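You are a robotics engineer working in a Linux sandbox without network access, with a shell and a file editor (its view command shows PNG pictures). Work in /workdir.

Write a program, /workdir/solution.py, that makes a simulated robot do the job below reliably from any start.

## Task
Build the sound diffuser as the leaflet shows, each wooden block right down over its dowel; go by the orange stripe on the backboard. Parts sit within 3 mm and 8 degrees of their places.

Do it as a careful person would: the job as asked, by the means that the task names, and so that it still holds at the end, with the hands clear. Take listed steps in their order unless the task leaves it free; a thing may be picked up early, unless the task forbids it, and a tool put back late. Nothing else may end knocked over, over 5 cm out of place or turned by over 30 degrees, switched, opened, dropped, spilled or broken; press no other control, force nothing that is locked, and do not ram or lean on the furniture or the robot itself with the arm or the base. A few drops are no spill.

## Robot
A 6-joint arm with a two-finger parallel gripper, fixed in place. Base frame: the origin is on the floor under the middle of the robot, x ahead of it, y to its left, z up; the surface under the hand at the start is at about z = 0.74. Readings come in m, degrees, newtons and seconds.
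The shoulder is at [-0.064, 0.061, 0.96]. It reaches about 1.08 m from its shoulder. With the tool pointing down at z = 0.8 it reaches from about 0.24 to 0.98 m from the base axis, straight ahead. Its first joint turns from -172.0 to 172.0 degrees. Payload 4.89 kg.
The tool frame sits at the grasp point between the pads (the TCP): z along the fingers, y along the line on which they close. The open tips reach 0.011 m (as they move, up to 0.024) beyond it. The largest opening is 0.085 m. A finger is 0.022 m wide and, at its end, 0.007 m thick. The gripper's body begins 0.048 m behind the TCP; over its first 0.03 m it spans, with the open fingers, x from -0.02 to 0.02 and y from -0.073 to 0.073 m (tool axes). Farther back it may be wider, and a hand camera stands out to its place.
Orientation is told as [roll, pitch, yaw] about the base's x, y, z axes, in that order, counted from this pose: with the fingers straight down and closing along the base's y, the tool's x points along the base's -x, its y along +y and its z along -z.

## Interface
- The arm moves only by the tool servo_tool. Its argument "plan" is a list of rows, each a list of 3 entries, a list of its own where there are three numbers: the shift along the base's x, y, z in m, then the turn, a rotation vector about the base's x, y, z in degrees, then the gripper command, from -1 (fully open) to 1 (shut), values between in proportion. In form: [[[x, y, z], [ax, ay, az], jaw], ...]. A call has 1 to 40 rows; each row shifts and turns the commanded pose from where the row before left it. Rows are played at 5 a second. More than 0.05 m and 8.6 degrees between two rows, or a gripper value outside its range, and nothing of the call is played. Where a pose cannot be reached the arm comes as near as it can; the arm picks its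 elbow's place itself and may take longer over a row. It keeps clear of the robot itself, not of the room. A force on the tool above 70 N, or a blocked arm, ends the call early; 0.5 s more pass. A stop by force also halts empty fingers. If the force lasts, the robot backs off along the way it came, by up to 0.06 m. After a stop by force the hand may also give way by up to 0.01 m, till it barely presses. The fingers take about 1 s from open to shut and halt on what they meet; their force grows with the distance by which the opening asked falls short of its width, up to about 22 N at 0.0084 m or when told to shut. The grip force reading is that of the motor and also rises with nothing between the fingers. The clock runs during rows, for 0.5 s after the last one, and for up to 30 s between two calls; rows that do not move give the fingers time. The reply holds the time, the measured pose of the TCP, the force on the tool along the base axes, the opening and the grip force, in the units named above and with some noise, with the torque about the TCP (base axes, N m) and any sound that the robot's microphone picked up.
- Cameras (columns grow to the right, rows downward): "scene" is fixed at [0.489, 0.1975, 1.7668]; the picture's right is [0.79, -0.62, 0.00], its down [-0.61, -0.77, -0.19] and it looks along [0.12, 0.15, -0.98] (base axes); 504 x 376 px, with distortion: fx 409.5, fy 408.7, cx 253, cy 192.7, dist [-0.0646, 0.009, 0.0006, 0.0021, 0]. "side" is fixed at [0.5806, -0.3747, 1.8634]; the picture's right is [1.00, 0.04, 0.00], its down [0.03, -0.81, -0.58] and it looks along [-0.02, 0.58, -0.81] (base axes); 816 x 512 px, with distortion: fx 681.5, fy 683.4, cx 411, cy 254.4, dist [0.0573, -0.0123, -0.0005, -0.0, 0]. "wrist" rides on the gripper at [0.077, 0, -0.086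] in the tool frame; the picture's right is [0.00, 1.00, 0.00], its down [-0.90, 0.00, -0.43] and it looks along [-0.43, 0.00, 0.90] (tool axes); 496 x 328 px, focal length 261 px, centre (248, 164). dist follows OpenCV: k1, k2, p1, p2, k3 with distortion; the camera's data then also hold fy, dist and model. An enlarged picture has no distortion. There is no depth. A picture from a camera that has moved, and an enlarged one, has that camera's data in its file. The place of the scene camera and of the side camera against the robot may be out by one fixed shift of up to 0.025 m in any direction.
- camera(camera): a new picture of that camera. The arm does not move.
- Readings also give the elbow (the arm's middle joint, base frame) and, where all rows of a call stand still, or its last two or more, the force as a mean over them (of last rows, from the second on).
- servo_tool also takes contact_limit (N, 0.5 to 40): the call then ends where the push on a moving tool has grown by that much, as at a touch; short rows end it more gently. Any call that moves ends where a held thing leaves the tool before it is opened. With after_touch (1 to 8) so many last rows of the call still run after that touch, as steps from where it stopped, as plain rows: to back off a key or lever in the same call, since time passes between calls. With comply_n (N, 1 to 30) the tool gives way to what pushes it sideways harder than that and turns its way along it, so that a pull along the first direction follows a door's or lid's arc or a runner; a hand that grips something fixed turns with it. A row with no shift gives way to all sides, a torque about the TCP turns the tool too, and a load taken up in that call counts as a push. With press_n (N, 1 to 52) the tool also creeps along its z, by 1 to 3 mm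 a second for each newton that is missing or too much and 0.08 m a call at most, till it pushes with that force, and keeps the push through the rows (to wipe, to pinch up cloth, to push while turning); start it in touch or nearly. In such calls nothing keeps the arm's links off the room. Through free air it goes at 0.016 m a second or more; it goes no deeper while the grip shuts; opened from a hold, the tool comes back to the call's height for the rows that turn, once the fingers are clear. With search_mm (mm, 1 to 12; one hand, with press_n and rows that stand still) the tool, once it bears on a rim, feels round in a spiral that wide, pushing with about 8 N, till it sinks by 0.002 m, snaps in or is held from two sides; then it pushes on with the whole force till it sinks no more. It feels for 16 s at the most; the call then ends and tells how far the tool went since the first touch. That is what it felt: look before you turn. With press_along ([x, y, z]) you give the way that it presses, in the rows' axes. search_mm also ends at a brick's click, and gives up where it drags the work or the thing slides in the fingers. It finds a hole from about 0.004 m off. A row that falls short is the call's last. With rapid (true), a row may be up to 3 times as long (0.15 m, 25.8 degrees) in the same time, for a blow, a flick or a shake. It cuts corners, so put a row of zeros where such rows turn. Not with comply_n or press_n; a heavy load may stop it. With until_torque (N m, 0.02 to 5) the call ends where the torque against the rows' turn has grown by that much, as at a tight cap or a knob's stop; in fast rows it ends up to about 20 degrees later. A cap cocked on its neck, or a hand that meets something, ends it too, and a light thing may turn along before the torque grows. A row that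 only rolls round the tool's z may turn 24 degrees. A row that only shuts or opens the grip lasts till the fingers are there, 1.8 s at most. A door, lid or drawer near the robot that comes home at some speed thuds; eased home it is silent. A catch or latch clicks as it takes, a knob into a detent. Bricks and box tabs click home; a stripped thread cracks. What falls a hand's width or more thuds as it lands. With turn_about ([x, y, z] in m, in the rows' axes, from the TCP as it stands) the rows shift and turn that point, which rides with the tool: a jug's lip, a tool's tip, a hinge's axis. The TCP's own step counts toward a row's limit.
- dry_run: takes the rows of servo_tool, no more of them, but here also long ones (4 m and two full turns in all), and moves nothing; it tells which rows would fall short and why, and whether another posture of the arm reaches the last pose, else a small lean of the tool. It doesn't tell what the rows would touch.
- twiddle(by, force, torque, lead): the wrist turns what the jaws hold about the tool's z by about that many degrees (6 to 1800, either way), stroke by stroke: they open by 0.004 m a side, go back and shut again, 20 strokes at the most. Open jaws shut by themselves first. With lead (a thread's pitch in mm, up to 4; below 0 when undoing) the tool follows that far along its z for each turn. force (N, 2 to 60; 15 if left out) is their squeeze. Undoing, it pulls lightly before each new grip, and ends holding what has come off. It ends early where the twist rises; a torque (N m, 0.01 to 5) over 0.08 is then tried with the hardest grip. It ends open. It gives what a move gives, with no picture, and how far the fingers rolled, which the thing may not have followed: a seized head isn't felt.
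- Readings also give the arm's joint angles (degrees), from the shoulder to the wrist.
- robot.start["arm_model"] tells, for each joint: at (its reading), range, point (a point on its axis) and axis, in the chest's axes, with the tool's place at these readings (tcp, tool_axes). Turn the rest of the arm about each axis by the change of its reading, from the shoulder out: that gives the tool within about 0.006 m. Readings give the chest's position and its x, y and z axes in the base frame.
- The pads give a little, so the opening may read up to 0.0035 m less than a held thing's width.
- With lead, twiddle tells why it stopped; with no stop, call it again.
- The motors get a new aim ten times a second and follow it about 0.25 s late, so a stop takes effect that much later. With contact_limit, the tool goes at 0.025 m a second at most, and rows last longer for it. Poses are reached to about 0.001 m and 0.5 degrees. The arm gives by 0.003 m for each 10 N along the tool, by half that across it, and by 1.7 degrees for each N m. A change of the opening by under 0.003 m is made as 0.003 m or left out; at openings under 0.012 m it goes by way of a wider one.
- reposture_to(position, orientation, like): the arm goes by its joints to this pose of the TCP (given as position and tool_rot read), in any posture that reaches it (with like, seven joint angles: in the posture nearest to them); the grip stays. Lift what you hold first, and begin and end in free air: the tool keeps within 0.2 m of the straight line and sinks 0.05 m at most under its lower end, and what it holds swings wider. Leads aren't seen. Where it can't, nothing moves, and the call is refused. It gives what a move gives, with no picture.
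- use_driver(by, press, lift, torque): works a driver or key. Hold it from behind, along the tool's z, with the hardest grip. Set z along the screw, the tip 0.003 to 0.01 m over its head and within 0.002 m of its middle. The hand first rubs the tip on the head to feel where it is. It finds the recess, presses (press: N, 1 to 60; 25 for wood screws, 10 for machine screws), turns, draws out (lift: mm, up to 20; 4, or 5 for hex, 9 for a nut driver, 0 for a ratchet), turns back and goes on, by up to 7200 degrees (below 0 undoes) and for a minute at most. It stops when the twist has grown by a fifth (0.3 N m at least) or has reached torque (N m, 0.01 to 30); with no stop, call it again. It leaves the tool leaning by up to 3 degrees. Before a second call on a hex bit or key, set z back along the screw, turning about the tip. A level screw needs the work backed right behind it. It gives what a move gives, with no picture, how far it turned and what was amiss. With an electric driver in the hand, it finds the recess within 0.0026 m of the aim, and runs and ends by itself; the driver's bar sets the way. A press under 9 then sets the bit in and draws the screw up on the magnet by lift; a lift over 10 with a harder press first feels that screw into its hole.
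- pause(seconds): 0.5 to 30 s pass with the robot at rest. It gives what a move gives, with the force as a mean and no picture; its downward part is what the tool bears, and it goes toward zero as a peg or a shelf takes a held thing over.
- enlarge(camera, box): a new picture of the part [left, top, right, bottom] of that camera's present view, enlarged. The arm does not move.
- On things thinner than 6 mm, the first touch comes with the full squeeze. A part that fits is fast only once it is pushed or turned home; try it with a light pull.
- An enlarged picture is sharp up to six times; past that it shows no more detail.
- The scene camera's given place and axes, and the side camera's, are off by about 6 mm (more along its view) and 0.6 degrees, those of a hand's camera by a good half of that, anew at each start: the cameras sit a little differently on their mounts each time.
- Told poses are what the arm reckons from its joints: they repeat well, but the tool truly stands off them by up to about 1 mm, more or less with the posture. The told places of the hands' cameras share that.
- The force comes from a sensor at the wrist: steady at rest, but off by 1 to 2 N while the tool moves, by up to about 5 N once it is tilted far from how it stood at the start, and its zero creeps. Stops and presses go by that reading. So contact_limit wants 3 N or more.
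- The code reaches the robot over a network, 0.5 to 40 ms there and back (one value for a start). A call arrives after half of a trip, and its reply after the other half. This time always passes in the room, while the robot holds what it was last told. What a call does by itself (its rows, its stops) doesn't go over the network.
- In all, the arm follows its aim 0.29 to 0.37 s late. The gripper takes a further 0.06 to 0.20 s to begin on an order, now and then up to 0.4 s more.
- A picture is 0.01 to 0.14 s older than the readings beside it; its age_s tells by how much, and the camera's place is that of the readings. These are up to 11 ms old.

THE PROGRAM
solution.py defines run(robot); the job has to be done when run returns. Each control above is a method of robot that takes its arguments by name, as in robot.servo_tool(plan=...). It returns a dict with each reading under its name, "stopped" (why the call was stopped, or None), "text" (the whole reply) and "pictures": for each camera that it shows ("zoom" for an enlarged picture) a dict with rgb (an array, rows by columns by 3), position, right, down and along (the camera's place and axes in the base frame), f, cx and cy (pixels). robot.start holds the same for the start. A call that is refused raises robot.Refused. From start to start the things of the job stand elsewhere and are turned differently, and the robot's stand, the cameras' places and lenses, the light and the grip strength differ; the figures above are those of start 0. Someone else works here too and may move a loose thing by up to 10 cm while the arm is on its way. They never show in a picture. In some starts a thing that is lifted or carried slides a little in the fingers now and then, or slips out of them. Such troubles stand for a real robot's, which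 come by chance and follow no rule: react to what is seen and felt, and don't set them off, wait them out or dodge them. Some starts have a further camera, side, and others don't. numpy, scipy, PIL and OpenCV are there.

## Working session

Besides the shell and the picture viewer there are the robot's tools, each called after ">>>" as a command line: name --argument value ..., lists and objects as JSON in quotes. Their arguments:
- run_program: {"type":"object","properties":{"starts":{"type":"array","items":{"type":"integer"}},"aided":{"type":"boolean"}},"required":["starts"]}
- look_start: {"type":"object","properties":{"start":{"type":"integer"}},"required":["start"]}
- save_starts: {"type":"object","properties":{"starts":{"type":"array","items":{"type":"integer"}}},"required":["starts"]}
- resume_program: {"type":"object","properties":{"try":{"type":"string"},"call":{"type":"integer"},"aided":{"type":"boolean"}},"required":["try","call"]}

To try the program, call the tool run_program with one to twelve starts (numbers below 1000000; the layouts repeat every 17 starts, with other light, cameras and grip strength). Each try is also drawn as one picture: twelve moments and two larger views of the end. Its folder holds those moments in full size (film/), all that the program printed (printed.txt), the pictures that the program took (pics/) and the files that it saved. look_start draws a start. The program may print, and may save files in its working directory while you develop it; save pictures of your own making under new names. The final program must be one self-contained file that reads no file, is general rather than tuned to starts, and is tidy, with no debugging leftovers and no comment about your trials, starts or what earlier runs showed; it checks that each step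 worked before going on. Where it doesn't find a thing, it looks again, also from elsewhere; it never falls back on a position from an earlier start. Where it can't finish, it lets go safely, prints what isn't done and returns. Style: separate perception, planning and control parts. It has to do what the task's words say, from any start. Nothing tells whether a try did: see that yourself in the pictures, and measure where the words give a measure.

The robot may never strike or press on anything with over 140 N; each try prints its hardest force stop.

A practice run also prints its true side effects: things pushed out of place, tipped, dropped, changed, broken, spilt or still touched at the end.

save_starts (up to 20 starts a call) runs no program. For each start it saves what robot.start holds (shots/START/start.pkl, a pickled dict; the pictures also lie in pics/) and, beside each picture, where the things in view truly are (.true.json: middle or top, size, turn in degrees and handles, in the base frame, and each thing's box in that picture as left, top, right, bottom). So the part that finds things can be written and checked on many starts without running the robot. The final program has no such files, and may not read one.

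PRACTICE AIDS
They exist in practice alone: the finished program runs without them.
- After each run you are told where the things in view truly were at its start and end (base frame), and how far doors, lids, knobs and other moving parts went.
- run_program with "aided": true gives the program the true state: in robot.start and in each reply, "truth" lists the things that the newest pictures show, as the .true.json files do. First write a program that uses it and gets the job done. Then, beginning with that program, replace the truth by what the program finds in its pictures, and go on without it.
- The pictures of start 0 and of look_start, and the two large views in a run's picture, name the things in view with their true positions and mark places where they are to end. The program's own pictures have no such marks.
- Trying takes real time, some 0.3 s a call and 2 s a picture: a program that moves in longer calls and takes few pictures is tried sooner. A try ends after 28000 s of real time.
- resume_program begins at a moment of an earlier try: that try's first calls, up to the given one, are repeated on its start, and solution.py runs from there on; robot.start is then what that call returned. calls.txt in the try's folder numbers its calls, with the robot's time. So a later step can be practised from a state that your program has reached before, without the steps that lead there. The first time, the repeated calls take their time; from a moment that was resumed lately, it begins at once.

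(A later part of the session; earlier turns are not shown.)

```bash
cd /workdir; cat src/h_control.py src/i_job.py
```

```text
# ======================================================================================
# Control
# ======================================================================================

ARM_GIVE = 0.0003  # for each newton


class Setback(Exception):
    """Something is not as believed; the robot has to look again."""


class Hand:
    """Moves the tool and the fingers, and keeps the last readings."""

    def __init__(self, robot):
        self.robot = robot
        self._note(robot.start)
        self.jaw = 1.0 - 2.0 * min(self.opening / FULL_OPENING, 1.0)

    def _note(self, reply):
        self.pose = tool_pose(reply)
        self.opening = reply["width"]
        self.force = np.array(reply["contact_force"])
        self.stopped = reply["stopped"]

    def _play(self, rows, **options):
        self._note(self.robot.servo_tool(plan=rows, **options))

    def _rows(self, count, shift=np.zeros(3), rotation=np.zeros(3)):
        return [[(shift / count).tolist(), (rotation / count).tolist(), self.jaw]] * count

    @property
    def height(self):
        return self.pose[2, 3]

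    @property
    def grips_block(self):
        return self.jaw > 0.9 and abs(self.opening - SIDE) < 0.004

    def follow(self, waypoints, step, **options):
        """Moves through the waypoints. Tells whether the tool got to the last one."""
        rows, last = [], self.pose
        for pose in waypoints:
            shift, rotation = pose[:3, 3] - last[:3, 3], turn_vector(pose[:3, :3] @ last[:3, :3].T)
            count = int(max(np.linalg.norm(shift) / step, np.linalg.norm(rotation) / 8.0)) + 1
            rows += self._rows(count, shift, rotation)
            last = pose
        rows += self._rows(2)
        for first in range(0, len(rows), 40):
            self._play(rows[first:first + 40], **options)
            if self.stopped:
                return False
        DEBUG("residual", (self.pose - last)[:3, 3] * 1000, turn_vector(self.pose[:3, :3] @ last[:3, :3].T), options)
        return is_near(self.pose, last, 0.005, 3.0)

    def move(self, waypoints, step=0.03):
        """Moves through free air; any stop is a setback."""
        if not self.follow(waypoints, step):
            lost = self.jaw > 0.9 and not self.grips_block
            raise Setback("the block has left the fingers" if lost else "the arm didn't get where it should")

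    def feel(self, waypoints, limit, step=0.002):
        """Moves slowly and stops at a touch. Tells whether the tool got to the last waypoint."""
        return self.follow(waypoints, step, contact_limit=limit)

    def press_down(self, force):
        """Presses for a moment, then takes most of the load off again."""
        self._play(self._rows(8), press_n=force, press_along=[0.0, 0.0, -1.0])
        self._play(self._rows(2, UP * ARM_GIVE * max(self.force[2] - 2.0, 0.0)) + self._rows(2))

    def set_opening(self, opening):
        jaw = 1.0 - 2.0 * opening / FULL_OPENING
        if abs(jaw - self.jaw) > 0.01:
            self.jaw = jaw
            self._play(self._rows(4))

    def grip(self):
        """Shuts the fingers, giving them more time if they lag. Tells whether a block is between them."""
        self.set_opening(0.0)
        DEBUG("grip", self.opening)
        if not self.grips_block:
            self._play(self._rows(5))
            DEBUG("grip again", self.opening)
        return self.grips_block


# ======================================================================================
# The job
# ======================================================================================

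MOST_ROUNDS = 120  # of taking a block, putting it somewhere, or looking again
MOST_ATTEMPTS = 16  # at one kind without seating any
RETRY_OFFSETS = 0.001 * np.array([(0, 0), (0, 0), (0.8, 0), (-0.8, 0), (0, 0.8), (0, -0.8)])


class Job:
    def __init__(self, robot):
        self.world = World()
        self.hand = Hand(robot)
        self.eyes = Eyes(robot, self.hand, self.world)
        self.navigator = Navigator(Kinematics(robot.start), self.world)
        self.planner = Planner(self.navigator, self.world)
        self.due = None  # the kind that is being seated
        self.searched = set()  # kinds that have been searched for with all care
        self.attempts = dict.fromkeys(KINDS, 0)  # since a block of the kind was last seated

    # ---- getting about ----

    def rise(self, low=False):
        """Goes straight up, slowly at first: to the height of travel, or only till a held block is free."""
        hand = self.hand
        top = self.navigator.raised(hand.pose, self.world.held)
        top = self.navigator.lowered([top])[0] if low else top
        height = top[2, 3] - hand.height
        if height > 0.002:
            slow = [shifted(hand.pose, UP * z) for z in (0.004, 0.01, 0.018, 0.03, 0.045) if z < height]
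            hand.move(slow + [top], step=0.02)

    def travel(self, goal):
        self.rise()
        if not is_near(self.hand.pose, goal, 0.002, 1.0):
            self.hand.move(self.navigator.route(self.hand.pose, goal))

    def carry_over(self, tool):
        """Takes the held block to above a pose of the tool, no higher than it has to go."""
        navigator, held = self.navigator, self.world.held
        start = navigator.raised(self.hand.pose, held)
        self.hand.move(navigator.lowered([start] + navigator.route(start, navigator.raised(tool, held))))

    def pictures_from(self, views, box=None):
        for view in views:
            self.travel(view)
            yield self.eyes.picture(box)

    # ---- looking ----

    def board_guesses(self):
        """From the room's cameras first, then from the wrist's all over the table."""
        for camera in self.eyes.room_cameras:
            yield self.eyes.guess_board(self.eyes.room_picture(camera))
        for picture in self.pictures_from(self.navigator.search_views()):
            yield self.eyes.guess_board(picture)

    def find_board(self):
        world = self.world
        for guess in self.board_guesses():
            if guess is None:
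                continue
            for _ in range(2):
                point = guess[:3, 3]
                views = self.navigator.views([(point, 0.42, self.navigator.azimuth(point), 10)])
                guess = next((self.eyes.guess_board(picture, 0.42) for picture in self.pictures_from(views)), None)
                if guess is None:
                    break
                world.board = guess
                pictures = self.pictures_from(self.navigator.calibration_views(), world.slab().grown(0.02))
                if self.eyes.calibrate(list(pictures)):
                    return True
            world.board = None
        return False

    def read_plan(self):
        """Reads the leaflet till two readings agree, the second from close in front of it."""
        for picture in self.pictures_from(self.navigator.leaflet_views()):
            first = read_leaflet(picture)
            if first is None:
                continue
            self.world.leaflet = Box.between(SHEET_LOW, SHEET_HIGH).moved(first.pose).grown(0.015)
            views = self.navigator.views([(first.pose[:3, 3], 0.33, heading(first.pose[:3, 1]), -25)])
            panel = Box(first.pose, np.array([0.085, 0.085, 0.0]))
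            second = next(map(read_leaflet, self.pictures_from(views, panel)), None)
            DEBUG("leaflet", first, second)
            if second and second.plan == first.plan:
                self.world.plan = second.plan
                self.world.leaflet = Box.between(SHEET_LOW, SHEET_HIGH).moved(second.pose)
                return True
        return False

    def survey(self):
        """Looks the table over for the backboard and all blocks, more widely if any is missing."""
        world, navigator = self.world, self.navigator
        if world.mat is None:
            point = world.board[:3, 3]
            views = navigator.views((point, 0.48, navigator.azimuth(point) + yaw, 10) for yaw in (-25, 35))
            world.mat = find_mat(list(self.pictures_from(views)), world)
        pictures = []
        for wide in (False, True):
            pictures += self.pictures_from(navigator.survey_views(wide))
            nearest = sorted(pictures, key=lambda picture: np.linalg.norm(picture.position - world.board[:3, 3]))
            if not self.eyes.update_board(nearest[:6], spread=0.2):
                continue
            self.eyes.take_stock(pictures)
            world.mat = find_mat(pictures, world)
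            DEBUG("survey", pictures)
            if not any(world.missing(kind) for kind in KINDS if kind not in self.searched):
                break
        for block in world.loose:
            self.look_for_hole(block)

    def search(self, kind):
        """Surveys the table, then looks closely wherever something was like a missing block of a kind."""
        world, visited = self.world, []
        self.survey()
        self.searched.add(kind)
        for _, suspect in sorted(world.suspects, key=lambda item: -item[0]):
            near_mat = gaps(suspect.pose[None], suspect.box.half[None], [world.mat])[0] < 0.15
            new = not nearest_first([suspect], visited, 0.05) and not world.is_behind_leaflet(suspect.centre)
            if suspect.kind == kind and world.missing(kind) and near_mat and new and len(visited) < 8:
                visited.append(suspect)
                views = self.navigator.close_views(suspect.centre)
                self.eyes.find_missing(list(self.pictures_from(views, suspect.box.grown(0.04))))
        for block in world.loose:
            self.look_for_hole(block)

    def look_for_hole(self, block):
        if block.tilt > 45 and not block.hole_known:
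            for picture in self.pictures_from(self.navigator.end_views(block), block.box.grown(0.015)):
                self.eyes.find_hole(block, [picture])
                if block.hole_known:
                    return

    def inspect(self):
        """Checks all seated blocks from above. Tells whether they are as believed."""
        pictures = list(self.pictures_from(self.navigator.board_views(), self.world.slab().grown(0.05)))
        if not self.eyes.update_board(pictures, spread=0.2):
            raise Setback("the backboard isn't where it was")
        return self.eyes.check_seated(list(self.world.seated), pictures)

    # ---- handling a block ----

    def fetch(self, grasp):
        """Takes a block up, looking at it on the way down to it."""
        hand, world, block = self.hand, self.world, grasp.block
        self.travel(self.navigator.raised(grasp.tool, way=grasp.way))
        hand.set_opening(grasp.opening)
        if not self.eyes.all_in_place(self.eyes.picture()):
            raise Setback("a block isn't where it was")
        tips = carry(grasp.tool, UP * tip_reach(grasp.opening))
        over = block.box.corners()[:, 2].max() - tips[2] + 0.016
        if hand.height - grasp.tool[2, 3] > over + 0.003:
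            if not hand.feel([shifted(grasp.tool, grasp.way * over)], limit=8, step=0.005):
                raise Setback("the hand met something on its way down")
        believed = block.pose
        if not self.eyes.update_block(block):
            raise Setback("the block isn't where it was")
        tool = block.pose @ inverse(believed) @ grasp.tool
        if not is_near(tool, grasp.tool, 0.003, 4.0):
            return
        if not hand.feel([shifted(tool, grasp.way * (over - 0.006)), tool], limit=7, step=0.003):
            raise Setback("the fingers met something")
        if not hand.grip():
            hand.set_opening(grasp.opening)
            raise Setback("the fingers didn't close on the block")
        world.loose.remove(block)
        world.held = Block(block.kind, inverse(hand.pose) @ tool @ grasp.held.pose)

    def measure_held(self):
        if not self.hand.grips_block:
            raise Setback("the block has left the fingers")
        if not self.eyes.update_held():
            raise Setback("the block doesn't show in the fingers")

    def held_block(self):
        return self.world.held.moved(self.hand.pose)

    def let_go(self):
        self.hand.set_opening(RELEASE_OPENING)
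        self.world.held = None

    def deliver(self, due):
        """Takes the held block to its dowel, or to where it can be taken better."""
        self.rise(low=True)
        self.measure_held()
        held, here = self.world.held, self.hand.pose[:3, 3]
        placement = self.planner.placement(held, due, here) or self.planner.letting_go(held, here)
        if placement is None:
            raise Setback("there is no place for the block")
        self.carry_over(placement.tool(held))
        picture = self.eyes.picture()
        if not self.eyes.all_in_place(picture):
            raise Setback("a block isn't where it was")
        if placement.cell is None:
            self.set_down(placement)
        else:
            self.seat(placement, picture)

    def set_down(self, placement):
        hand, world = self.hand, self.world
        self.measure_held()
        tool = placement.tool(world.held)
        if not np.isfinite(self.planner.leaving_cost(placement.block, world.held, world.obstacles(), 0.0)):
            return
        hand.move([shifted(tool, UP * max(hand.height - tool[2, 3], 0.012))], step=0.01)
        if hand.feel([shifted(tool, UP * 0.008)], limit=8, step=0.005):
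            hand.feel([shifted(tool, -UP * 0.002)], limit=4, step=0.001)
        self.measure_held()
        if self.held_block().centre[2] > placement.block.centre[2] + 0.006:
            raise Setback("the block met something on its way down")
        world.loose.append(self.held_block())
        self.let_go()
        self.rise()

    def line_up(self, placement, offset):
        """Brings the held block to an offset from its seat. Tells whether the hand has room there."""
        hand, world = self.hand, self.world
        on_board = inverse(world.board) @ placement.block.pose
        for _ in range(4):
            self.measure_held()
            if not self.eyes.update_board([self.eyes.picture()], spread=0.02):
                raise Setback("the backboard isn't where it was")
            placement.block = Block(world.held.kind, world.board @ on_board)
            obstacles = world.obstacles(but=placement.cell)
            if not np.isfinite(self.planner.leaving_cost(placement.block, world.held, obstacles, 0.0)):
                return False
            goal = placement.block.moved(make_pose(offset))
            miss = (self.held_block().box.corners() - goal.box.corners())[CORNERS[:, 2] < 0]
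            DEBUG("lineup", miss)
            if np.abs(miss[:, :2]).max() < 0.0005 and np.abs(miss[:, 2]).max() < 0.002:
                break
            hand.move([shifted(placement.tool(world.held), offset)], step=0.01)
        return True

    def height_over(self, placement):
        self.measure_held()
        return self.held_block().foot[2] - placement.block.foot[2]

    def lower_onto_dowel(self, placement, offsets):
        """Lowers the lined-up block, and presses if its hole's rim catches. Tells if it is on."""
        hand = self.hand
        tool = shifted(hand.pose, -offsets[0] + UP * (placement.block.foot + offsets[0] - self.held_block().foot)[2])
        if len(offsets) == 1 or hand.feel([shifted(tool, offset) for offset in offsets[1:]], limit=5):
            hand.feel([shifted(tool, -UP * 0.0008)], limit=10)
        height = self.height_over(placement)
        DEBUG("lowered", height)
        if 0.0022 < height < DOWEL_HEIGHT + 0.0003:
            hand.press_down(14)
            height = self.height_over(placement)
            DEBUG("pressed", height)
        return height < DOWEL_HEIGHT / 2

    def seat(self, placement, picture):
        hand, world = self.hand, self.world
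        board = world.board
        if not self.eyes.update_board([picture], spread=0.02):
            raise Setback("the backboard isn't where it was")
        placement.block = placement.block.moved(world.board @ inverse(board))
        self.measure_held()
        for retry in RETRY_OFFSETS:
            offsets = [offset + np.r_[retry, 0.0] for offset in self.planner.descent(placement)]
            over = shifted(placement.tool(world.held), offsets[0])
            if over[2, 3] < hand.height - 0.01:
                if not hand.feel([shifted(over, UP * (hand.height - over[2, 3] - 0.005)), over], 8, 0.005):
                    raise Setback("the block met something on its way down")
            else:
                hand.move([shifted(hand.pose, UP * (over[2, 3] - hand.height))], step=0.006)
            if not self.line_up(placement, offsets[0]):
                return
            if self.lower_onto_dowel(placement, offsets):
                self.let_go()
                world.seated[placement.cell] = placement.block.kind
                self.attempts[placement.block.kind] = 0
                self.rise()
                self.eyes.check_seated([placement.cell], [self.eyes.picture(placement.block.box.grown(0.02))])
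                return
        self.deliver(due=None)
        raise Setback("the block didn't go over its dowel")

    # ---- the whole ----

    def next_grasp(self):
        """For the first of the leaflet's steps at which something can still be done."""
        for kind in KINDS:
            if self.world.open_cells(kind) and self.attempts[kind] < MOST_ATTEMPTS:
                grasp = self.planner.next_grasp(kind)
                if grasp is None and kind not in self.searched:
                    self.search(kind)
                    grasp = self.planner.next_grasp(kind)
                if grasp:
                    self.due = kind
                    self.attempts[kind] += 1
                    return grasp
        return None

    def step(self):
        """Does the next thing. Tells whether anything is left to do."""
        if self.world.held:
            self.deliver(self.due)
            return True
        self.rise()
        grasp = self.next_grasp()
        if grasp is None:
            return not self.inspect()
        if grasp.cell:
            grasp.block, self.due = self.world.unseat(grasp.cell), None
        self.fetch(grasp)
        return True

    def recover(self):
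        """Backs off upward, opens empty fingers and looks at everything again."""
        hand = self.hand
        if self.world.held and not hand.grips_block:
            self.world.held = None
        self.rise()
        if not self.world.held:
            hand.set_opening(FULL_OPENING)
        self.survey()

    def build(self):
        shaken = True
        for _ in range(MOST_ROUNDS):
            try:
                if shaken:
                    self.recover()
                    shaken = False
                if not self.step():
                    return
            except Setback as setback:
                print(f"Looking again, since {setback}.")
                shaken = True

    def withdraw(self):
        """Puts down what is still held, at the worst on whatever is below, and takes the hand clear."""
        hand, world = self.hand, self.world
        for _ in range(3):
            if world.held and hand.grips_block:
                with contextlib.suppress(Setback):
                    self.deliver(due=None)
        if world.held and hand.grips_block:
            hand.feel([shifted(hand.pose, UP * (world.table_z - hand.height))], limit=4)
            self.let_go()
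        world.held = None
        with contextlib.suppress(Setback):
            self.rise()
        hand.set_opening(FULL_OPENING)

    def report(self):
        world = self.world
        if world.board is None:
            print("Not done: the backboard wasn't found.")
        elif not world.plan:
            print("Not done: the leaflet couldn't be read.")
        elif len(world.seated) < len(CELLS):
            left = [f"{len(world.open_cells(kind))} {kind}" for kind in KINDS if world.open_cells(kind)]
            print(f"Not done: these blocks aren't on their dowels: {', '.join(left)}.")
        else:
            print("Done: all blocks are down on their dowels as the leaflet shows.")


def run(robot):
    job = Job(robot)
    try:
        if job.find_board() and job.read_plan():
            job.build()
    except Exception as trouble:  # whatever it is, the hand has to let go and get clear
        print(f"Stopping: {trouble!r}.")
        DEBUG("crash", __import__("traceback").format_exc())
    job.withdraw()
    job.report()
```

```bash
cd /workdir; cat src/g_planning.py
```

```text
# ======================================================================================
# Planning: the arm's reach and its ways
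# ======================================================================================

HEADROOM = 0.018  # over the tallest block, while the hand travels
MOST_LEAN = 53.0  # of the tool


class Kinematics:
    """The arm's wrist for given tool poses, in the posture that it starts in."""

    def __init__(self, start):
        model, chest = start["arm_model"], np.array(start["chest position"])
        points, axes = np.array(model["point"]) + chest, np.array(model["axis"])
        tcp = np.array(model["tcp"]) + chest
        self.shoulder = np.r_[points[0, :2], points[1, 2]]
        self.flange = (tcp - points[5]) @ axes[6]
        hub = tcp - self.flange * axes[6]
        self.offset = (hub - self.shoulder) @ axes[1]
        self.wrist = np.linalg.norm(hub - points[5])
        self.span = sum(np.linalg.norm(np.cross(points[a] - points[b], axes[1])) for a, b in ((3, 1), (4, 3)))
        self.most_roll = model["range"][6][1] - 8.0

    def _wrists(self, poses):
        """Where the last two axes meet, the first joint's angle, and the two axes before the last."""
        hub = poses[:, :3, 3] - self.flange * poses[:, :3, 2]
        x, y = (hub - self.shoulder)[:, :2].T
        swing = np.arctan2(y, x) - np.arcsin(np.clip(self.offset / np.hypot(x, y), -1, 1))
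        across = np.stack([-np.sin(swing), np.cos(swing), 0 * swing], 1)
        return hub, np.degrees(swing), across, unit(np.cross(poses[:, :3, 2], across))

    def joints(self, poses):
        """The first and the last joint's angle, and how much further the arm could stretch."""
        hub, swing, across, forward = self._wrists(poses)
        stretch = np.linalg.norm(hub - self.wrist * forward - self.offset * across - self.shoulder, axis=1)
        x, z = poses[:, :3, 0], poses[:, :3, 2]
        roll = np.degrees(np.arctan2((np.cross(x, forward) * z).sum(1), -(x * forward).sum(1)))
        return swing, roll, self.span - stretch

    def reaches(self, poses):
        _, roll, spare = self.joints(poses)
        return bool((spare > 0.012).all() and (spare < 0.55).all() and (np.abs(roll) < self.most_roll).all())

    def wrist_boxes(self, poses):
        """Poses and half sizes of the housings behind the gripper."""
        hub, _, across, forward = self._wrists(poses)
        near, far = np.repeat(np.eye(4)[None, None], 2, 0).repeat(len(poses), 1)
        near[:, :3, :3] = np.stack([forward, np.cross(poses[:, :3, 2], forward), poses[:, :3, 2]], 2)
        near[:, :3, 3] = hub
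        far[:, :3, :3] = np.stack([forward, across, np.cross(forward, across)], 2)
        far[:, :3, 3] = hub - self.wrist * forward - 0.06 * across
        halves = np.repeat([[0.055, 0.055, 0.07], [0.055, 0.125, 0.055]], len(poses), 0)
        return np.concatenate([near, far]), halves

    def between(self, start, goal, count):
        """Poses on the way to a goal, on which the last joint stays within its range."""
        ends = []
        for pose, swing, roll, _ in zip((start, goal), *self.joints(np.array([start, goal]))):
            lean = unit(np.cross(-UP, pose[:3, 2])) * angle_between(-UP, pose[:3, 2])
            yaw = heading(-turn(-lean) @ pose[:3, 0])
            ends.append(np.r_[pose[:3, 3], lean, swing - roll + wrap(yaw - swing + roll)])
        return [make_pose(row[:3], turn(row[3:6]) @ tool_axes(row[6]))
                for row in np.linspace(*ends, count + 1)[1:]]


def swept(poses, boxes):
    """Poses and half sizes of boxes that ride with each of the poses."""
    own = np.array([box.pose for box in boxes])
    return (poses[:, None] @ own).reshape(-1, 4, 4), np.tile([box.half for box in boxes], (len(poses), 1))


class Navigator:
    """Plans where the hand may be and how it gets there."""

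    def __init__(self, kinematics, world):
        self.kinematics, self.world = kinematics, world

    @property
    def ceiling(self):
        if self.world.board is None:
            return TABLE_Z + 0.2
        tops = [block.box.corners()[:, 2].max() for block in self.world.loose]
        return max(tops + [self.world.board[2, 3] + max(HEIGHT.values())]) + HEADROOM

    def raised(self, pose, held=None, way=UP):
        """The pose taken up along a way till the hand and its block are over everything."""
        boxes = hand_boxes(SIDE)[:2] + hand_boxes(FULL_OPENING)[4:] + ([held.box] if held else [])
        poses, halves = swept(pose[None], boxes)
        lowest = (poses[:, 2, 3] - (np.abs(poses[:, 2, :3]) * halves).sum(1)).min()
        return shifted(pose, way * max(0.0, self.ceiling - lowest) / way[2])

    def column(self, pose, held=None, way=UP):
        """Poses from one up to the height of travel."""
        rise = self.raised(pose, held, way)[:3, 3] - pose[:3, 3]
        return np.array([shifted(pose, rise * share ** 1.5) for share in np.linspace(0, 1, 8)])

    def room(self, poses, opening, obstacles):
        """The least gap between hand or wrist and the obstacles."""
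        hand = gaps(*swept(poses, hand_boxes(opening)), obstacles).min()
        return min(hand, gaps(*self.kinematics.wrist_boxes(poses[[0, -1]]), obstacles).min() - 0.005)

    def is_free(self, pose):
        """Whether the arm can be at a pose at the height of travel."""
        leaflet, held = self.world.leaflet, self.world.held
        if not self.kinematics.reaches(pose[None]):
            return False
        boxes = hand_boxes(SIDE if held else FULL_OPENING) + ([held.box] if held else [])
        return leaflet is None or min(gaps(*swept(pose[None], boxes), [leaflet]).min(),
                                      gaps(*self.kinematics.wrist_boxes(pose[None]), [leaflet]).min()) > 0.008

    def route(self, start, goal):
        """Waypoints between two poses at the height of travel, drawn in where they must be."""
        waypoints = []
        for pose in self.kinematics.between(start, goal, 14)[:-1]:
            pose = self.raised(pose, self.world.held)
            inward = unit((self.kinematics.shoulder - pose[:3, 3]) * [1, 1, 0])
            choices = (shifted(pose, inward * pull) for pull in np.arange(0.0, 0.2, 0.01))
            waypoints.append(next(filter(self.is_free, choices), pose))
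        return waypoints + [goal]

    def lowered(self, waypoints):
        """Waypoints at the height of travel, let down as far as leaves the headroom all round."""
        boxes, obstacles = hand_boxes(SIDE) + [self.world.held.box], self.world.obstacles()

        def roomy(pose):
            return min(gaps(*swept(pose[None], boxes), obstacles).min(),
                       gaps(*self.kinematics.wrist_boxes(pose[None]), obstacles).min()) > HEADROOM

        sinks = [max(itertools.takewhile(lambda sink: roomy(shifted(pose, -UP * sink)), np.arange(0.0, 0.13, 0.006)),
                     default=0.0) for pose in waypoints]
        return [shifted(pose, -UP * min(sinks[max(k - 2, 0):k + 3])) for k, pose in enumerate(waypoints)]

    def azimuth(self, point):
        return heading(point - self.kinematics.shoulder)

    def view(self, point, reach, yaw, pitch=0.0, roll=0.0):
        """A pose from which the camera has a point in sight; it leans outward if it must."""
        tangent = level_direction(self.azimuth(point) - 90)
        for lean in (0, 5, 10, 15, 20, 30, 40, -10, -20):
            axes = turn(tangent * lean) @ tool_axes(yaw, pitch, roll)
            pose = make_pose(point - axes @ (CAMERA_PLACE + CAMERA_SIGHT * reach), axes)
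            pose = self.raised(pose, self.world.held)
            if self.is_free(pose):
                return pose
        return None

    def views(self, wishes):
        return [pose for pose in (self.view(*wish) for wish in wishes) if pose is not None]

    def calibration_views(self):
        """The backboard from all round, from near and far, and at both sides of the picture."""
        point = self.world.board[:3, 3]
        ahead = self.azimuth(point)
        return self.views(
            (point + level_direction(ahead + yaw + 90) * aside, reach, ahead + yaw, pitch, roll)
            for aside, reach, yaw, pitch, roll in (
                (0.0, 0.29, -85, 10, 0), (0.0, 0.22, -40, 5, 0), (0.0, 0.28, 0, -15, -15),
                (-0.19, 0.34, 0, 10, 0), (0.19, 0.34, 0, 10, 0), (0.0, 0.28, 0, 28, 18),
                (0.0, 0.22, 45, 5, 0), (0.0, 0.29, 90, 10, 0), (-0.17, 0.31, 90, 10, 0)))

    def board_views(self):
        """From straight above each quarter of the backboard."""
        board = self.world.board
        corners = [(-0.045, -0.045, 0.03), (-0.045, 0.045, 0.03), (0.045, 0.045, 0.03), (0.045, -0.045, 0.03)]
        return self.views((point, 0.31, self.azimuth(board[:3, 3]), 12) for point in carry(board, corners))

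    def end_views(self, block):
        """Slanting views of either end of a block that lies on its side."""
        along = heading(block.pose[:3, 2])
        return self.views((block.centre, 0.28, along + end + yaw, pitch, roll)
                          for yaw, pitch, roll in ((0, -25, 0), (90, 10, 35), (-90, 10, -35)) for end in (0, 180))

    def close_views(self, point):
        return self.views((point, 0.3, self.azimuth(point) + yaw, pitch)
                          for yaw, pitch in ((-70, 0), (0, 20), (0, -10), (70, 0)))

    def survey_views(self, wide):
        """Rows of views along the mat; wide ones take in more of the table."""
        mat = self.world.mat
        along = mat.pose[:3, np.argmax(mat.half)]
        ahead = np.cross(UP, along)
        ahead *= np.sign(ahead @ (mat.pose[:3, 3] - self.kinematics.shoulder))
        length = max(mat.half.max(), 0.3) + (0.08 if wide else -0.04)
        stops = np.linspace(-length, length, 6 if wide else 5)
        rows = ((0.10, -25), (-0.08, 25), (-0.26, 0)) if wide else ((0.05, 0), (-0.12, 0))
        return self.views((mat.pose[:3, 3] + along * stop + ahead * depth, 0.37, heading(ahead) + yaw, 8)
                          for k, (depth, yaw) in enumerate(rows) for stop in stops[::(-1) ** k])

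    def leaflet_views(self):
        """Looks beyond the backboard and then to either side of that."""
        point = self.world.board[:3, 3]
        ahead = self.azimuth(point)
        return self.views((point + level_direction(ahead + side) * 0.24 + UP * 0.04, reach, ahead + side, pitch)
                          for reach, pitch in ((0.36, -25), (0.45, -10))
                          for side in (0, 30, -30, 60, -60, 95, -95))

    def search_views(self):
        """Overlooks all the table in front of the robot."""
        foot = np.r_[self.kinematics.shoulder[:2], TABLE_Z]
        return self.views((foot + level_direction(azimuth) * radius, 0.5, azimuth)
                          for radius in (0.7, 0.45) for azimuth in (0, 30, 60, -30, -60))


# ======================================================================================
# Planning: grasps and placements
# ======================================================================================

OPENINGS = (0.056, 0.046)  # for taking a block: the roomy one, and for tight places
RELEASE_OPENING = 0.046
PAD_LENGTH = 0.017  # of the pads, on the block
MOST_SEATING_PITCH = 38.0
STAND_COST, LAY_COST = 30.0, 60.0  # of putting a block down again, against seating it


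@dataclass
class Grasp:
    block: Block
    held: Block  # the same block in the tool frame
    tool: np.ndarray
    cost: float
    opening: float = OPENINGS[0]
    cell: tuple = None  # where a seated block is taken off again

    @property
    def way(self):
        """The steepest way up on which the pads stay beside the block."""
        closing = self.tool[:3, 1]
        return unit(UP - closing * closing[2])


@dataclass
class Placement:
    block: Block  # where it is to be
    cell: tuple  # None where it is only put down
    cost: float

    def tool(self, held):
        return self.block.pose @ inverse(held.pose)


def hold(x, z, pitch):
    """A block's pose in the tool frame, where the pads lie at x and z of its side."""
    axes = tool_axes(0.0, pitch)
    return inverse(make_pose(np.array([x, 0.0, z]) + axes[:, 2] * (PAD_LENGTH / 2 - tip_reach(SIDE)), axes))


def good_holds(kind):
    """Holds at a block's end, or amid a lying one, with what they cost."""
    top = HEIGHT[kind] / 2
    for pitch in np.arange(-172.5, 180.1, 7.5):
        if 70 < abs(pitch) < 110:
            spots = [(0.009 * np.sign(pitch), 0.0, 0.0)]
        else:
            end = 1 if abs(pitch) < 90 else -1
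            spots = [(aside, end * (top - depth), 150 * abs(aside) + cost)
                     for aside in (0.0, -0.004, 0.004) for depth, cost in ((0.009, 0), (0.007, 0.5), (0.012, 0.7))]
        for x, z, cost in spots:
            yield hold(x, z, pitch), cost + 0.12 * abs(pitch)


def slanting_holds(kind):
    """Holds that serve a block both lying and standing."""
    return [(hold(0.0, HEIGHT[kind] / 2 - 0.009, pitch), 0.0) for pitch in (-45.0, 45.0)]


def makeshift_holds(kind):
    """Holds all along the rim of a block's side, for one that is hard to get at."""
    top = HEIGHT[kind] / 2
    for inset, cost in ((0.008, 0.0), (0.004, 2.0), (0.001, 5.0)):
        xs, zs = (np.linspace(inset - half, half - inset, int(half / 0.007) + 1) for half in (SIDE / 2, top))
        rim = {(x, z) for x in xs for z in zs if x in (xs[0], xs[-1]) or z in (zs[0], zs[-1])}
        for (x, z), pitch in itertools.product(sorted(rim), np.arange(-165.0, 180.1, 15.0)):
            yield hold(x, z, pitch), cost + 50 * np.hypot(x, z)


def shortfall(room, wanted):
    """Millimetres by which there is less room than wanted."""
    return max(0.0, wanted - room) * 1000


def nearest_first(blocks, targets, limit):
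    """Those of the blocks that are within a limit of one of the targets."""
    def gap(block):
        return min((distance(block.pose, target.pose) for target in targets), default=np.inf)

    return sorted((block for block in blocks if gap(block) < limit), key=gap)


def cheapest(choices):
    return min((choice for choice in choices if np.isfinite(choice.cost)), key=lambda c: c.cost, default=None)


class Planner:
    """Chooses which block to take, how, and where it goes."""

    def __init__(self, navigator, world):
        self.navigator, self.world = navigator, world
        self.kinematics = navigator.kinematics

    def grasps(self, block, holds):
        for held, cost in holds(block.kind):
            for quarter in range(4):
                tool = block.pose @ make_pose(axes=turn(UP * 90.0 * quarter)) @ inverse(held)
                lean = angle_between(tool[:3, 2], -UP)
                if lean < MOST_LEAN:
                    yield Grasp(block, Block(block.kind, held), tool, cost + 0.02 * lean)

    def taking_cost(self, grasp, obstacles):
        """What taking the block costs beyond the hold; settles the grasp's opening."""
        navigator = self.navigator
        approach, lift = navigator.column(grasp.tool, way=grasp.way), navigator.column(grasp.tool, grasp.held)
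        if not self.kinematics.reaches(np.concatenate([approach, lift])):
            return np.inf
        closed = navigator.room(lift, SIDE, obstacles)
        resting = np.minimum(gaps(*swept(lift[:1], [grasp.held.box]), obstacles), 0.0)
        if closed < 0.0008 or (gaps(*swept(lift[1:], [grasp.held.box]), obstacles) < resting - 0.002).any():
            return np.inf
        best = np.inf
        for extra, opening in enumerate(OPENINGS):
            room = min(closed, navigator.room(approach, opening, obstacles))
            own = navigator.room(approach, opening, [grasp.block.box])
            cost = 1.2 * extra + 0.5 * shortfall(room, 0.006) + 2 * shortfall(room, 0.0025)
            if room > 0.0008 and own > 0.002 and cost < best:
                best, grasp.opening = cost, opening
        return best

    def leaving_cost(self, block, held, obstacles, wanted):
        """What it costs to leave a held block at a pose."""
        tool = block.pose @ inverse(held.pose)
        if angle_between(tool[:3, 2], -UP) > MOST_LEAN:
            return np.inf
        column = self.navigator.column(tool, held)
        if not self.kinematics.reaches(column):
            return np.inf
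        room = min(self.navigator.room(column, RELEASE_OPENING, obstacles),
                   self.navigator.room(column[:1], SIDE, obstacles))
        if room < 0.0008:
            return np.inf
        _, roll, spare = self.kinematics.joints(column)
        return shortfall(room, wanted) + 0.05 * shortfall(spare.min(), 0.04) + 0.002 * abs(roll[0])

    def cell_is_clear(self, cell):
        seat = self.world.seat(cell)
        shaft = Box(shifted(seat.pose, UP * 0.06), seat.box.half + UP * 0.06)
        return not self.world.loose or gaps(shaft.pose[None], shaft.half[None],
                                            [block.box for block in self.world.loose]).min() > 0.0005

    def seating(self, held, cells):
        """The best of the cells for a held block, and which way round, or None."""
        if angle_between(held.pose[:3, 2], -UP) > MOST_SEATING_PITCH:
            return None
        choices = []
        for cell in filter(self.cell_is_clear, cells):
            seat, obstacles = self.world.seat(cell), self.world.obstacles(but=cell)
            for quarter in range(4):
                block = Block(held.kind, seat.pose @ make_pose(axes=turn(UP * 90.0 * quarter)))
                camera = carry(block.pose @ inverse(held.pose), CAMERA_PLACE)
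                outside = np.linalg.norm((camera - self.world.board[:3, 3])[:2])
                choices.append(Placement(block, cell, self.leaving_cost(block, held, obstacles, 0.004) + 2 * outside))
        return cheapest(choices)

    def has_room_for(self, kind):
        """Whether a well-held block of a kind could be seated at all."""
        helds = (Block(kind, hold(0.0, HEIGHT[kind] / 2 - 0.007, pitch)) for pitch in (0, 15, -15, 30, -30))
        return any(self.seating(held, self.world.open_cells(kind)) for held in helds)

    def free_spots(self, near, radius):
        """Roomy places on the mat, the best first."""
        mat = self.world.mat
        ticks = [np.arange(-half + radius, half - radius, 0.012) for half in mat.half[:2] - 0.008]
        spots = carry(mat.pose, [(x, y, mat.half[2]) for x in ticks[0] for y in ticks[1]])
        room = np.full(len(spots), 0.05 + radius)
        for box in self.world.screens():
            outside = np.abs(carry(inverse(box.pose), spots + UP * 0.012)) - box.half
            room = np.minimum(room, np.linalg.norm(np.maximum(outside, 0), axis=1))
        far = np.maximum(np.linalg.norm((spots - self.kinematics.shoulder)[:, :2], axis=1) - 0.75, 0)
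        worth = np.where(room > radius + 0.004, room - 0.2 * far - 0.03 * np.linalg.norm(spots - near, axis=1), -1)
        chosen = []
        while len(chosen) < 10 and worth.max() > -1:
            chosen.append(spots[np.argmax(worth)])
            worth[np.linalg.norm(spots - chosen[-1], axis=1) < 0.03] = -1
        return chosen

    def standing_up_cost(self, block, obstacles):
        """What it costs to take a lying block so that it can be stood up."""
        grasps = self.grasps(block, slanting_holds)
        return min([self.taking_cost(grasp, obstacles) for grasp in grasps] + [STAND_COST])

    def resting_place(self, held, near, axes, height, cost):
        """The best place on the mat for a held block that is turned by axes, or None."""
        obstacles, choices = self.world.obstacles(), []
        for rank, spot in enumerate(self.free_spots(near, np.hypot(*(np.abs(axes) @ held.box.half)[:2]))):
            for yaw in range(0, 360, 30):
                pose = make_pose(spot + UP * height, turn(UP * (self.navigator.azimuth(spot) + yaw)) @ axes)
                block = Block(held.kind, pose)
                extra = self.leaving_cost(block, held, obstacles, 0.005) + 0.3 * rank
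                if np.isfinite(extra) and abs(block.tilt - 90) < 1:
                    extra += self.standing_up_cost(block, obstacles)
                choices.append(Placement(block, None, cost + extra))
            if min(choice.cost for choice in choices) < cost + 0.3 * rank + 1:
                break
        return cheapest(choices)

    def setting_down(self, held, near):
        """A place on the mat for a held block: standing if it can, else lying. Or None."""
        for roll, cost in ((0.0, STAND_COST), (90.0, LAY_COST), (-90.0, LAY_COST)):
            axes = turn([0.0, roll, 0.0])
            if angle_between((axes @ held.pose[:3, :3].T)[:, 2], -UP) < MOST_LEAN:
                place = self.resting_place(held, near, axes, np.abs(axes[2]) @ held.box.half, cost)
                if place:
                    return place
        return None

    def letting_go(self, held, near):
        """A place on the mat for a block as it hangs in the upright hand, or None."""
        lowest = max(held.box.corners()[:, 2].max(), tip_reach(SIDE) + 0.002)
        return self.resting_place(held, near, FINGERS_DOWN @ held.pose[:3, :3], lowest - held.centre[2], LAY_COST)

    def placement(self, held, due, near):
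        """Where a held block goes: onto a dowel if its kind is due and it can, else on the mat."""
        cells = self.world.open_cells(held.kind) if held.kind == due else []
        return self.seating(held, cells) or self.setting_down(held, near)

    def best_grasp(self, blocks, due):
        """The cheapest grasp on one of the blocks with which it can also be put somewhere."""
        best, least, placements = None, np.inf, {}
        for grasp in sorted((grasp for block in blocks for grasp in self.grasps(block, good_holds)), key=lambda g: g.cost):
            if grasp.cost >= least:
                break
            cost = grasp.cost + self.taking_cost(grasp, self.world.obstacles(but=grasp.block))
            if cost >= least:
                continue
            key = (id(grasp.block), grasp.held.pose.tobytes())
            if key not in placements:
                placements[key] = self.without(grasp.block).placement(grasp.held, due, grasp.block.centre)
            if placements[key] and cost + placements[key].cost < least:
                best, least = grasp, cost + placements[key].cost
        DEBUG("plan", best, least)
        return best

    def makeshift_grasp(self, block, due):
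        """Any grasp that gets a block out of a tight place, or None."""
        obstacles, later = self.world.obstacles(but=block), self.without(block)
        grasps = list(self.grasps(block, makeshift_holds))
        for grasp in grasps:
            grasp.cost += self.taking_cost(grasp, obstacles)
        possible = sorted((grasp for grasp in grasps if np.isfinite(grasp.cost)), key=lambda grasp: grasp.cost)
        DEBUG("makeshift", block.kind, len(grasps), [round(grasp.cost, 1) for grasp in possible[:5]], len(possible))
        return next((grasp for grasp in possible[:20] if later.placement(grasp.held, due, block.centre)
                     or later.letting_go(grasp.held, block.centre)), None)

    def without(self, block):
        """A planner for the world in which a block has been taken up."""
        world = copy.copy(self.world)
        world.loose = [other for other in world.loose if other is not block]
        return Planner(Navigator(self.kinematics, world), world)

    def first_grasp(self, blocks, due):
        """A good grasp on one of the blocks, else a makeshift one, or None."""
        if not blocks:
            return None
        makeshifts = (self.makeshift_grasp(block, due) for block in blocks)
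        return self.best_grasp(blocks, due) or next(filter(None, makeshifts), None)

    def clearing_grasp(self, strays):
        """On a seated block without which one of the strays can be taken, or None."""
        cells = {self.world.seat(cell): cell for cell in self.world.seated}
        for seat in nearest_first(cells, strays, 0.09):
            world = copy.copy(self.world)
            world.seated = {cell: kind for cell, kind in world.seated.items() if cell != cells[seat]}
            world.loose = world.loose + [seat]
            planner = Planner(Navigator(self.kinematics, world), world)
            grasp = planner.without(seat).first_grasp(strays, None) and planner.best_grasp([seat], None)
            if grasp:
                grasp.cell = cells[seat]
                return grasp
        return None

    def next_grasp(self, due):
        """On a block that lies on the backboard, else on one that is due, else on one in its way."""
        world = self.world
        strays = [block for block in world.loose if world.is_over_board(block.centre)]
        targets = wanted = [block for block in world.loose if block.kind == due]
        if wanted and not self.has_room_for(due):
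            targets, wanted = [world.seat(cell) for cell in world.open_cells(due)], []
        in_the_way = nearest_first([block for block in world.loose if block.kind != due], targets, 0.12)
        return (self.first_grasp(strays, due) or self.clearing_grasp(strays) or self.first_grasp(wanted, due)
                or next(filter(None, (self.first_grasp([block], due) for block in in_the_way)), None))

    def descent(self, placement):
        """Offsets from the seat to pass through, from over the neighbours down to the dowel.

        Beside a neighbour that has none opposite, the block keeps a little away from it.
        """
        world, (column, row) = self.world, placement.cell
        sides = {step: HEIGHT[world.seated[column + step[0], row + step[1]]]
                 for step in itertools.product((-1, 0, 1), repeat=2)
                 if (column + step[0], row + step[1]) in world.seated}
        offsets = []
        for level in sorted(set(sides.values()), reverse=True):
            push = sum((np.array(step) for step, top in sides.items() if top >= level and 0 in step), np.zeros(2))
            offsets += [np.r_[-0.0008 * push, level + above] for above in (0.006, -0.003)]
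        offsets.append(UP * (DOWEL_HEIGHT + 0.005))
        return [world.board[:3, :3] @ offset for offset in offsets]
```

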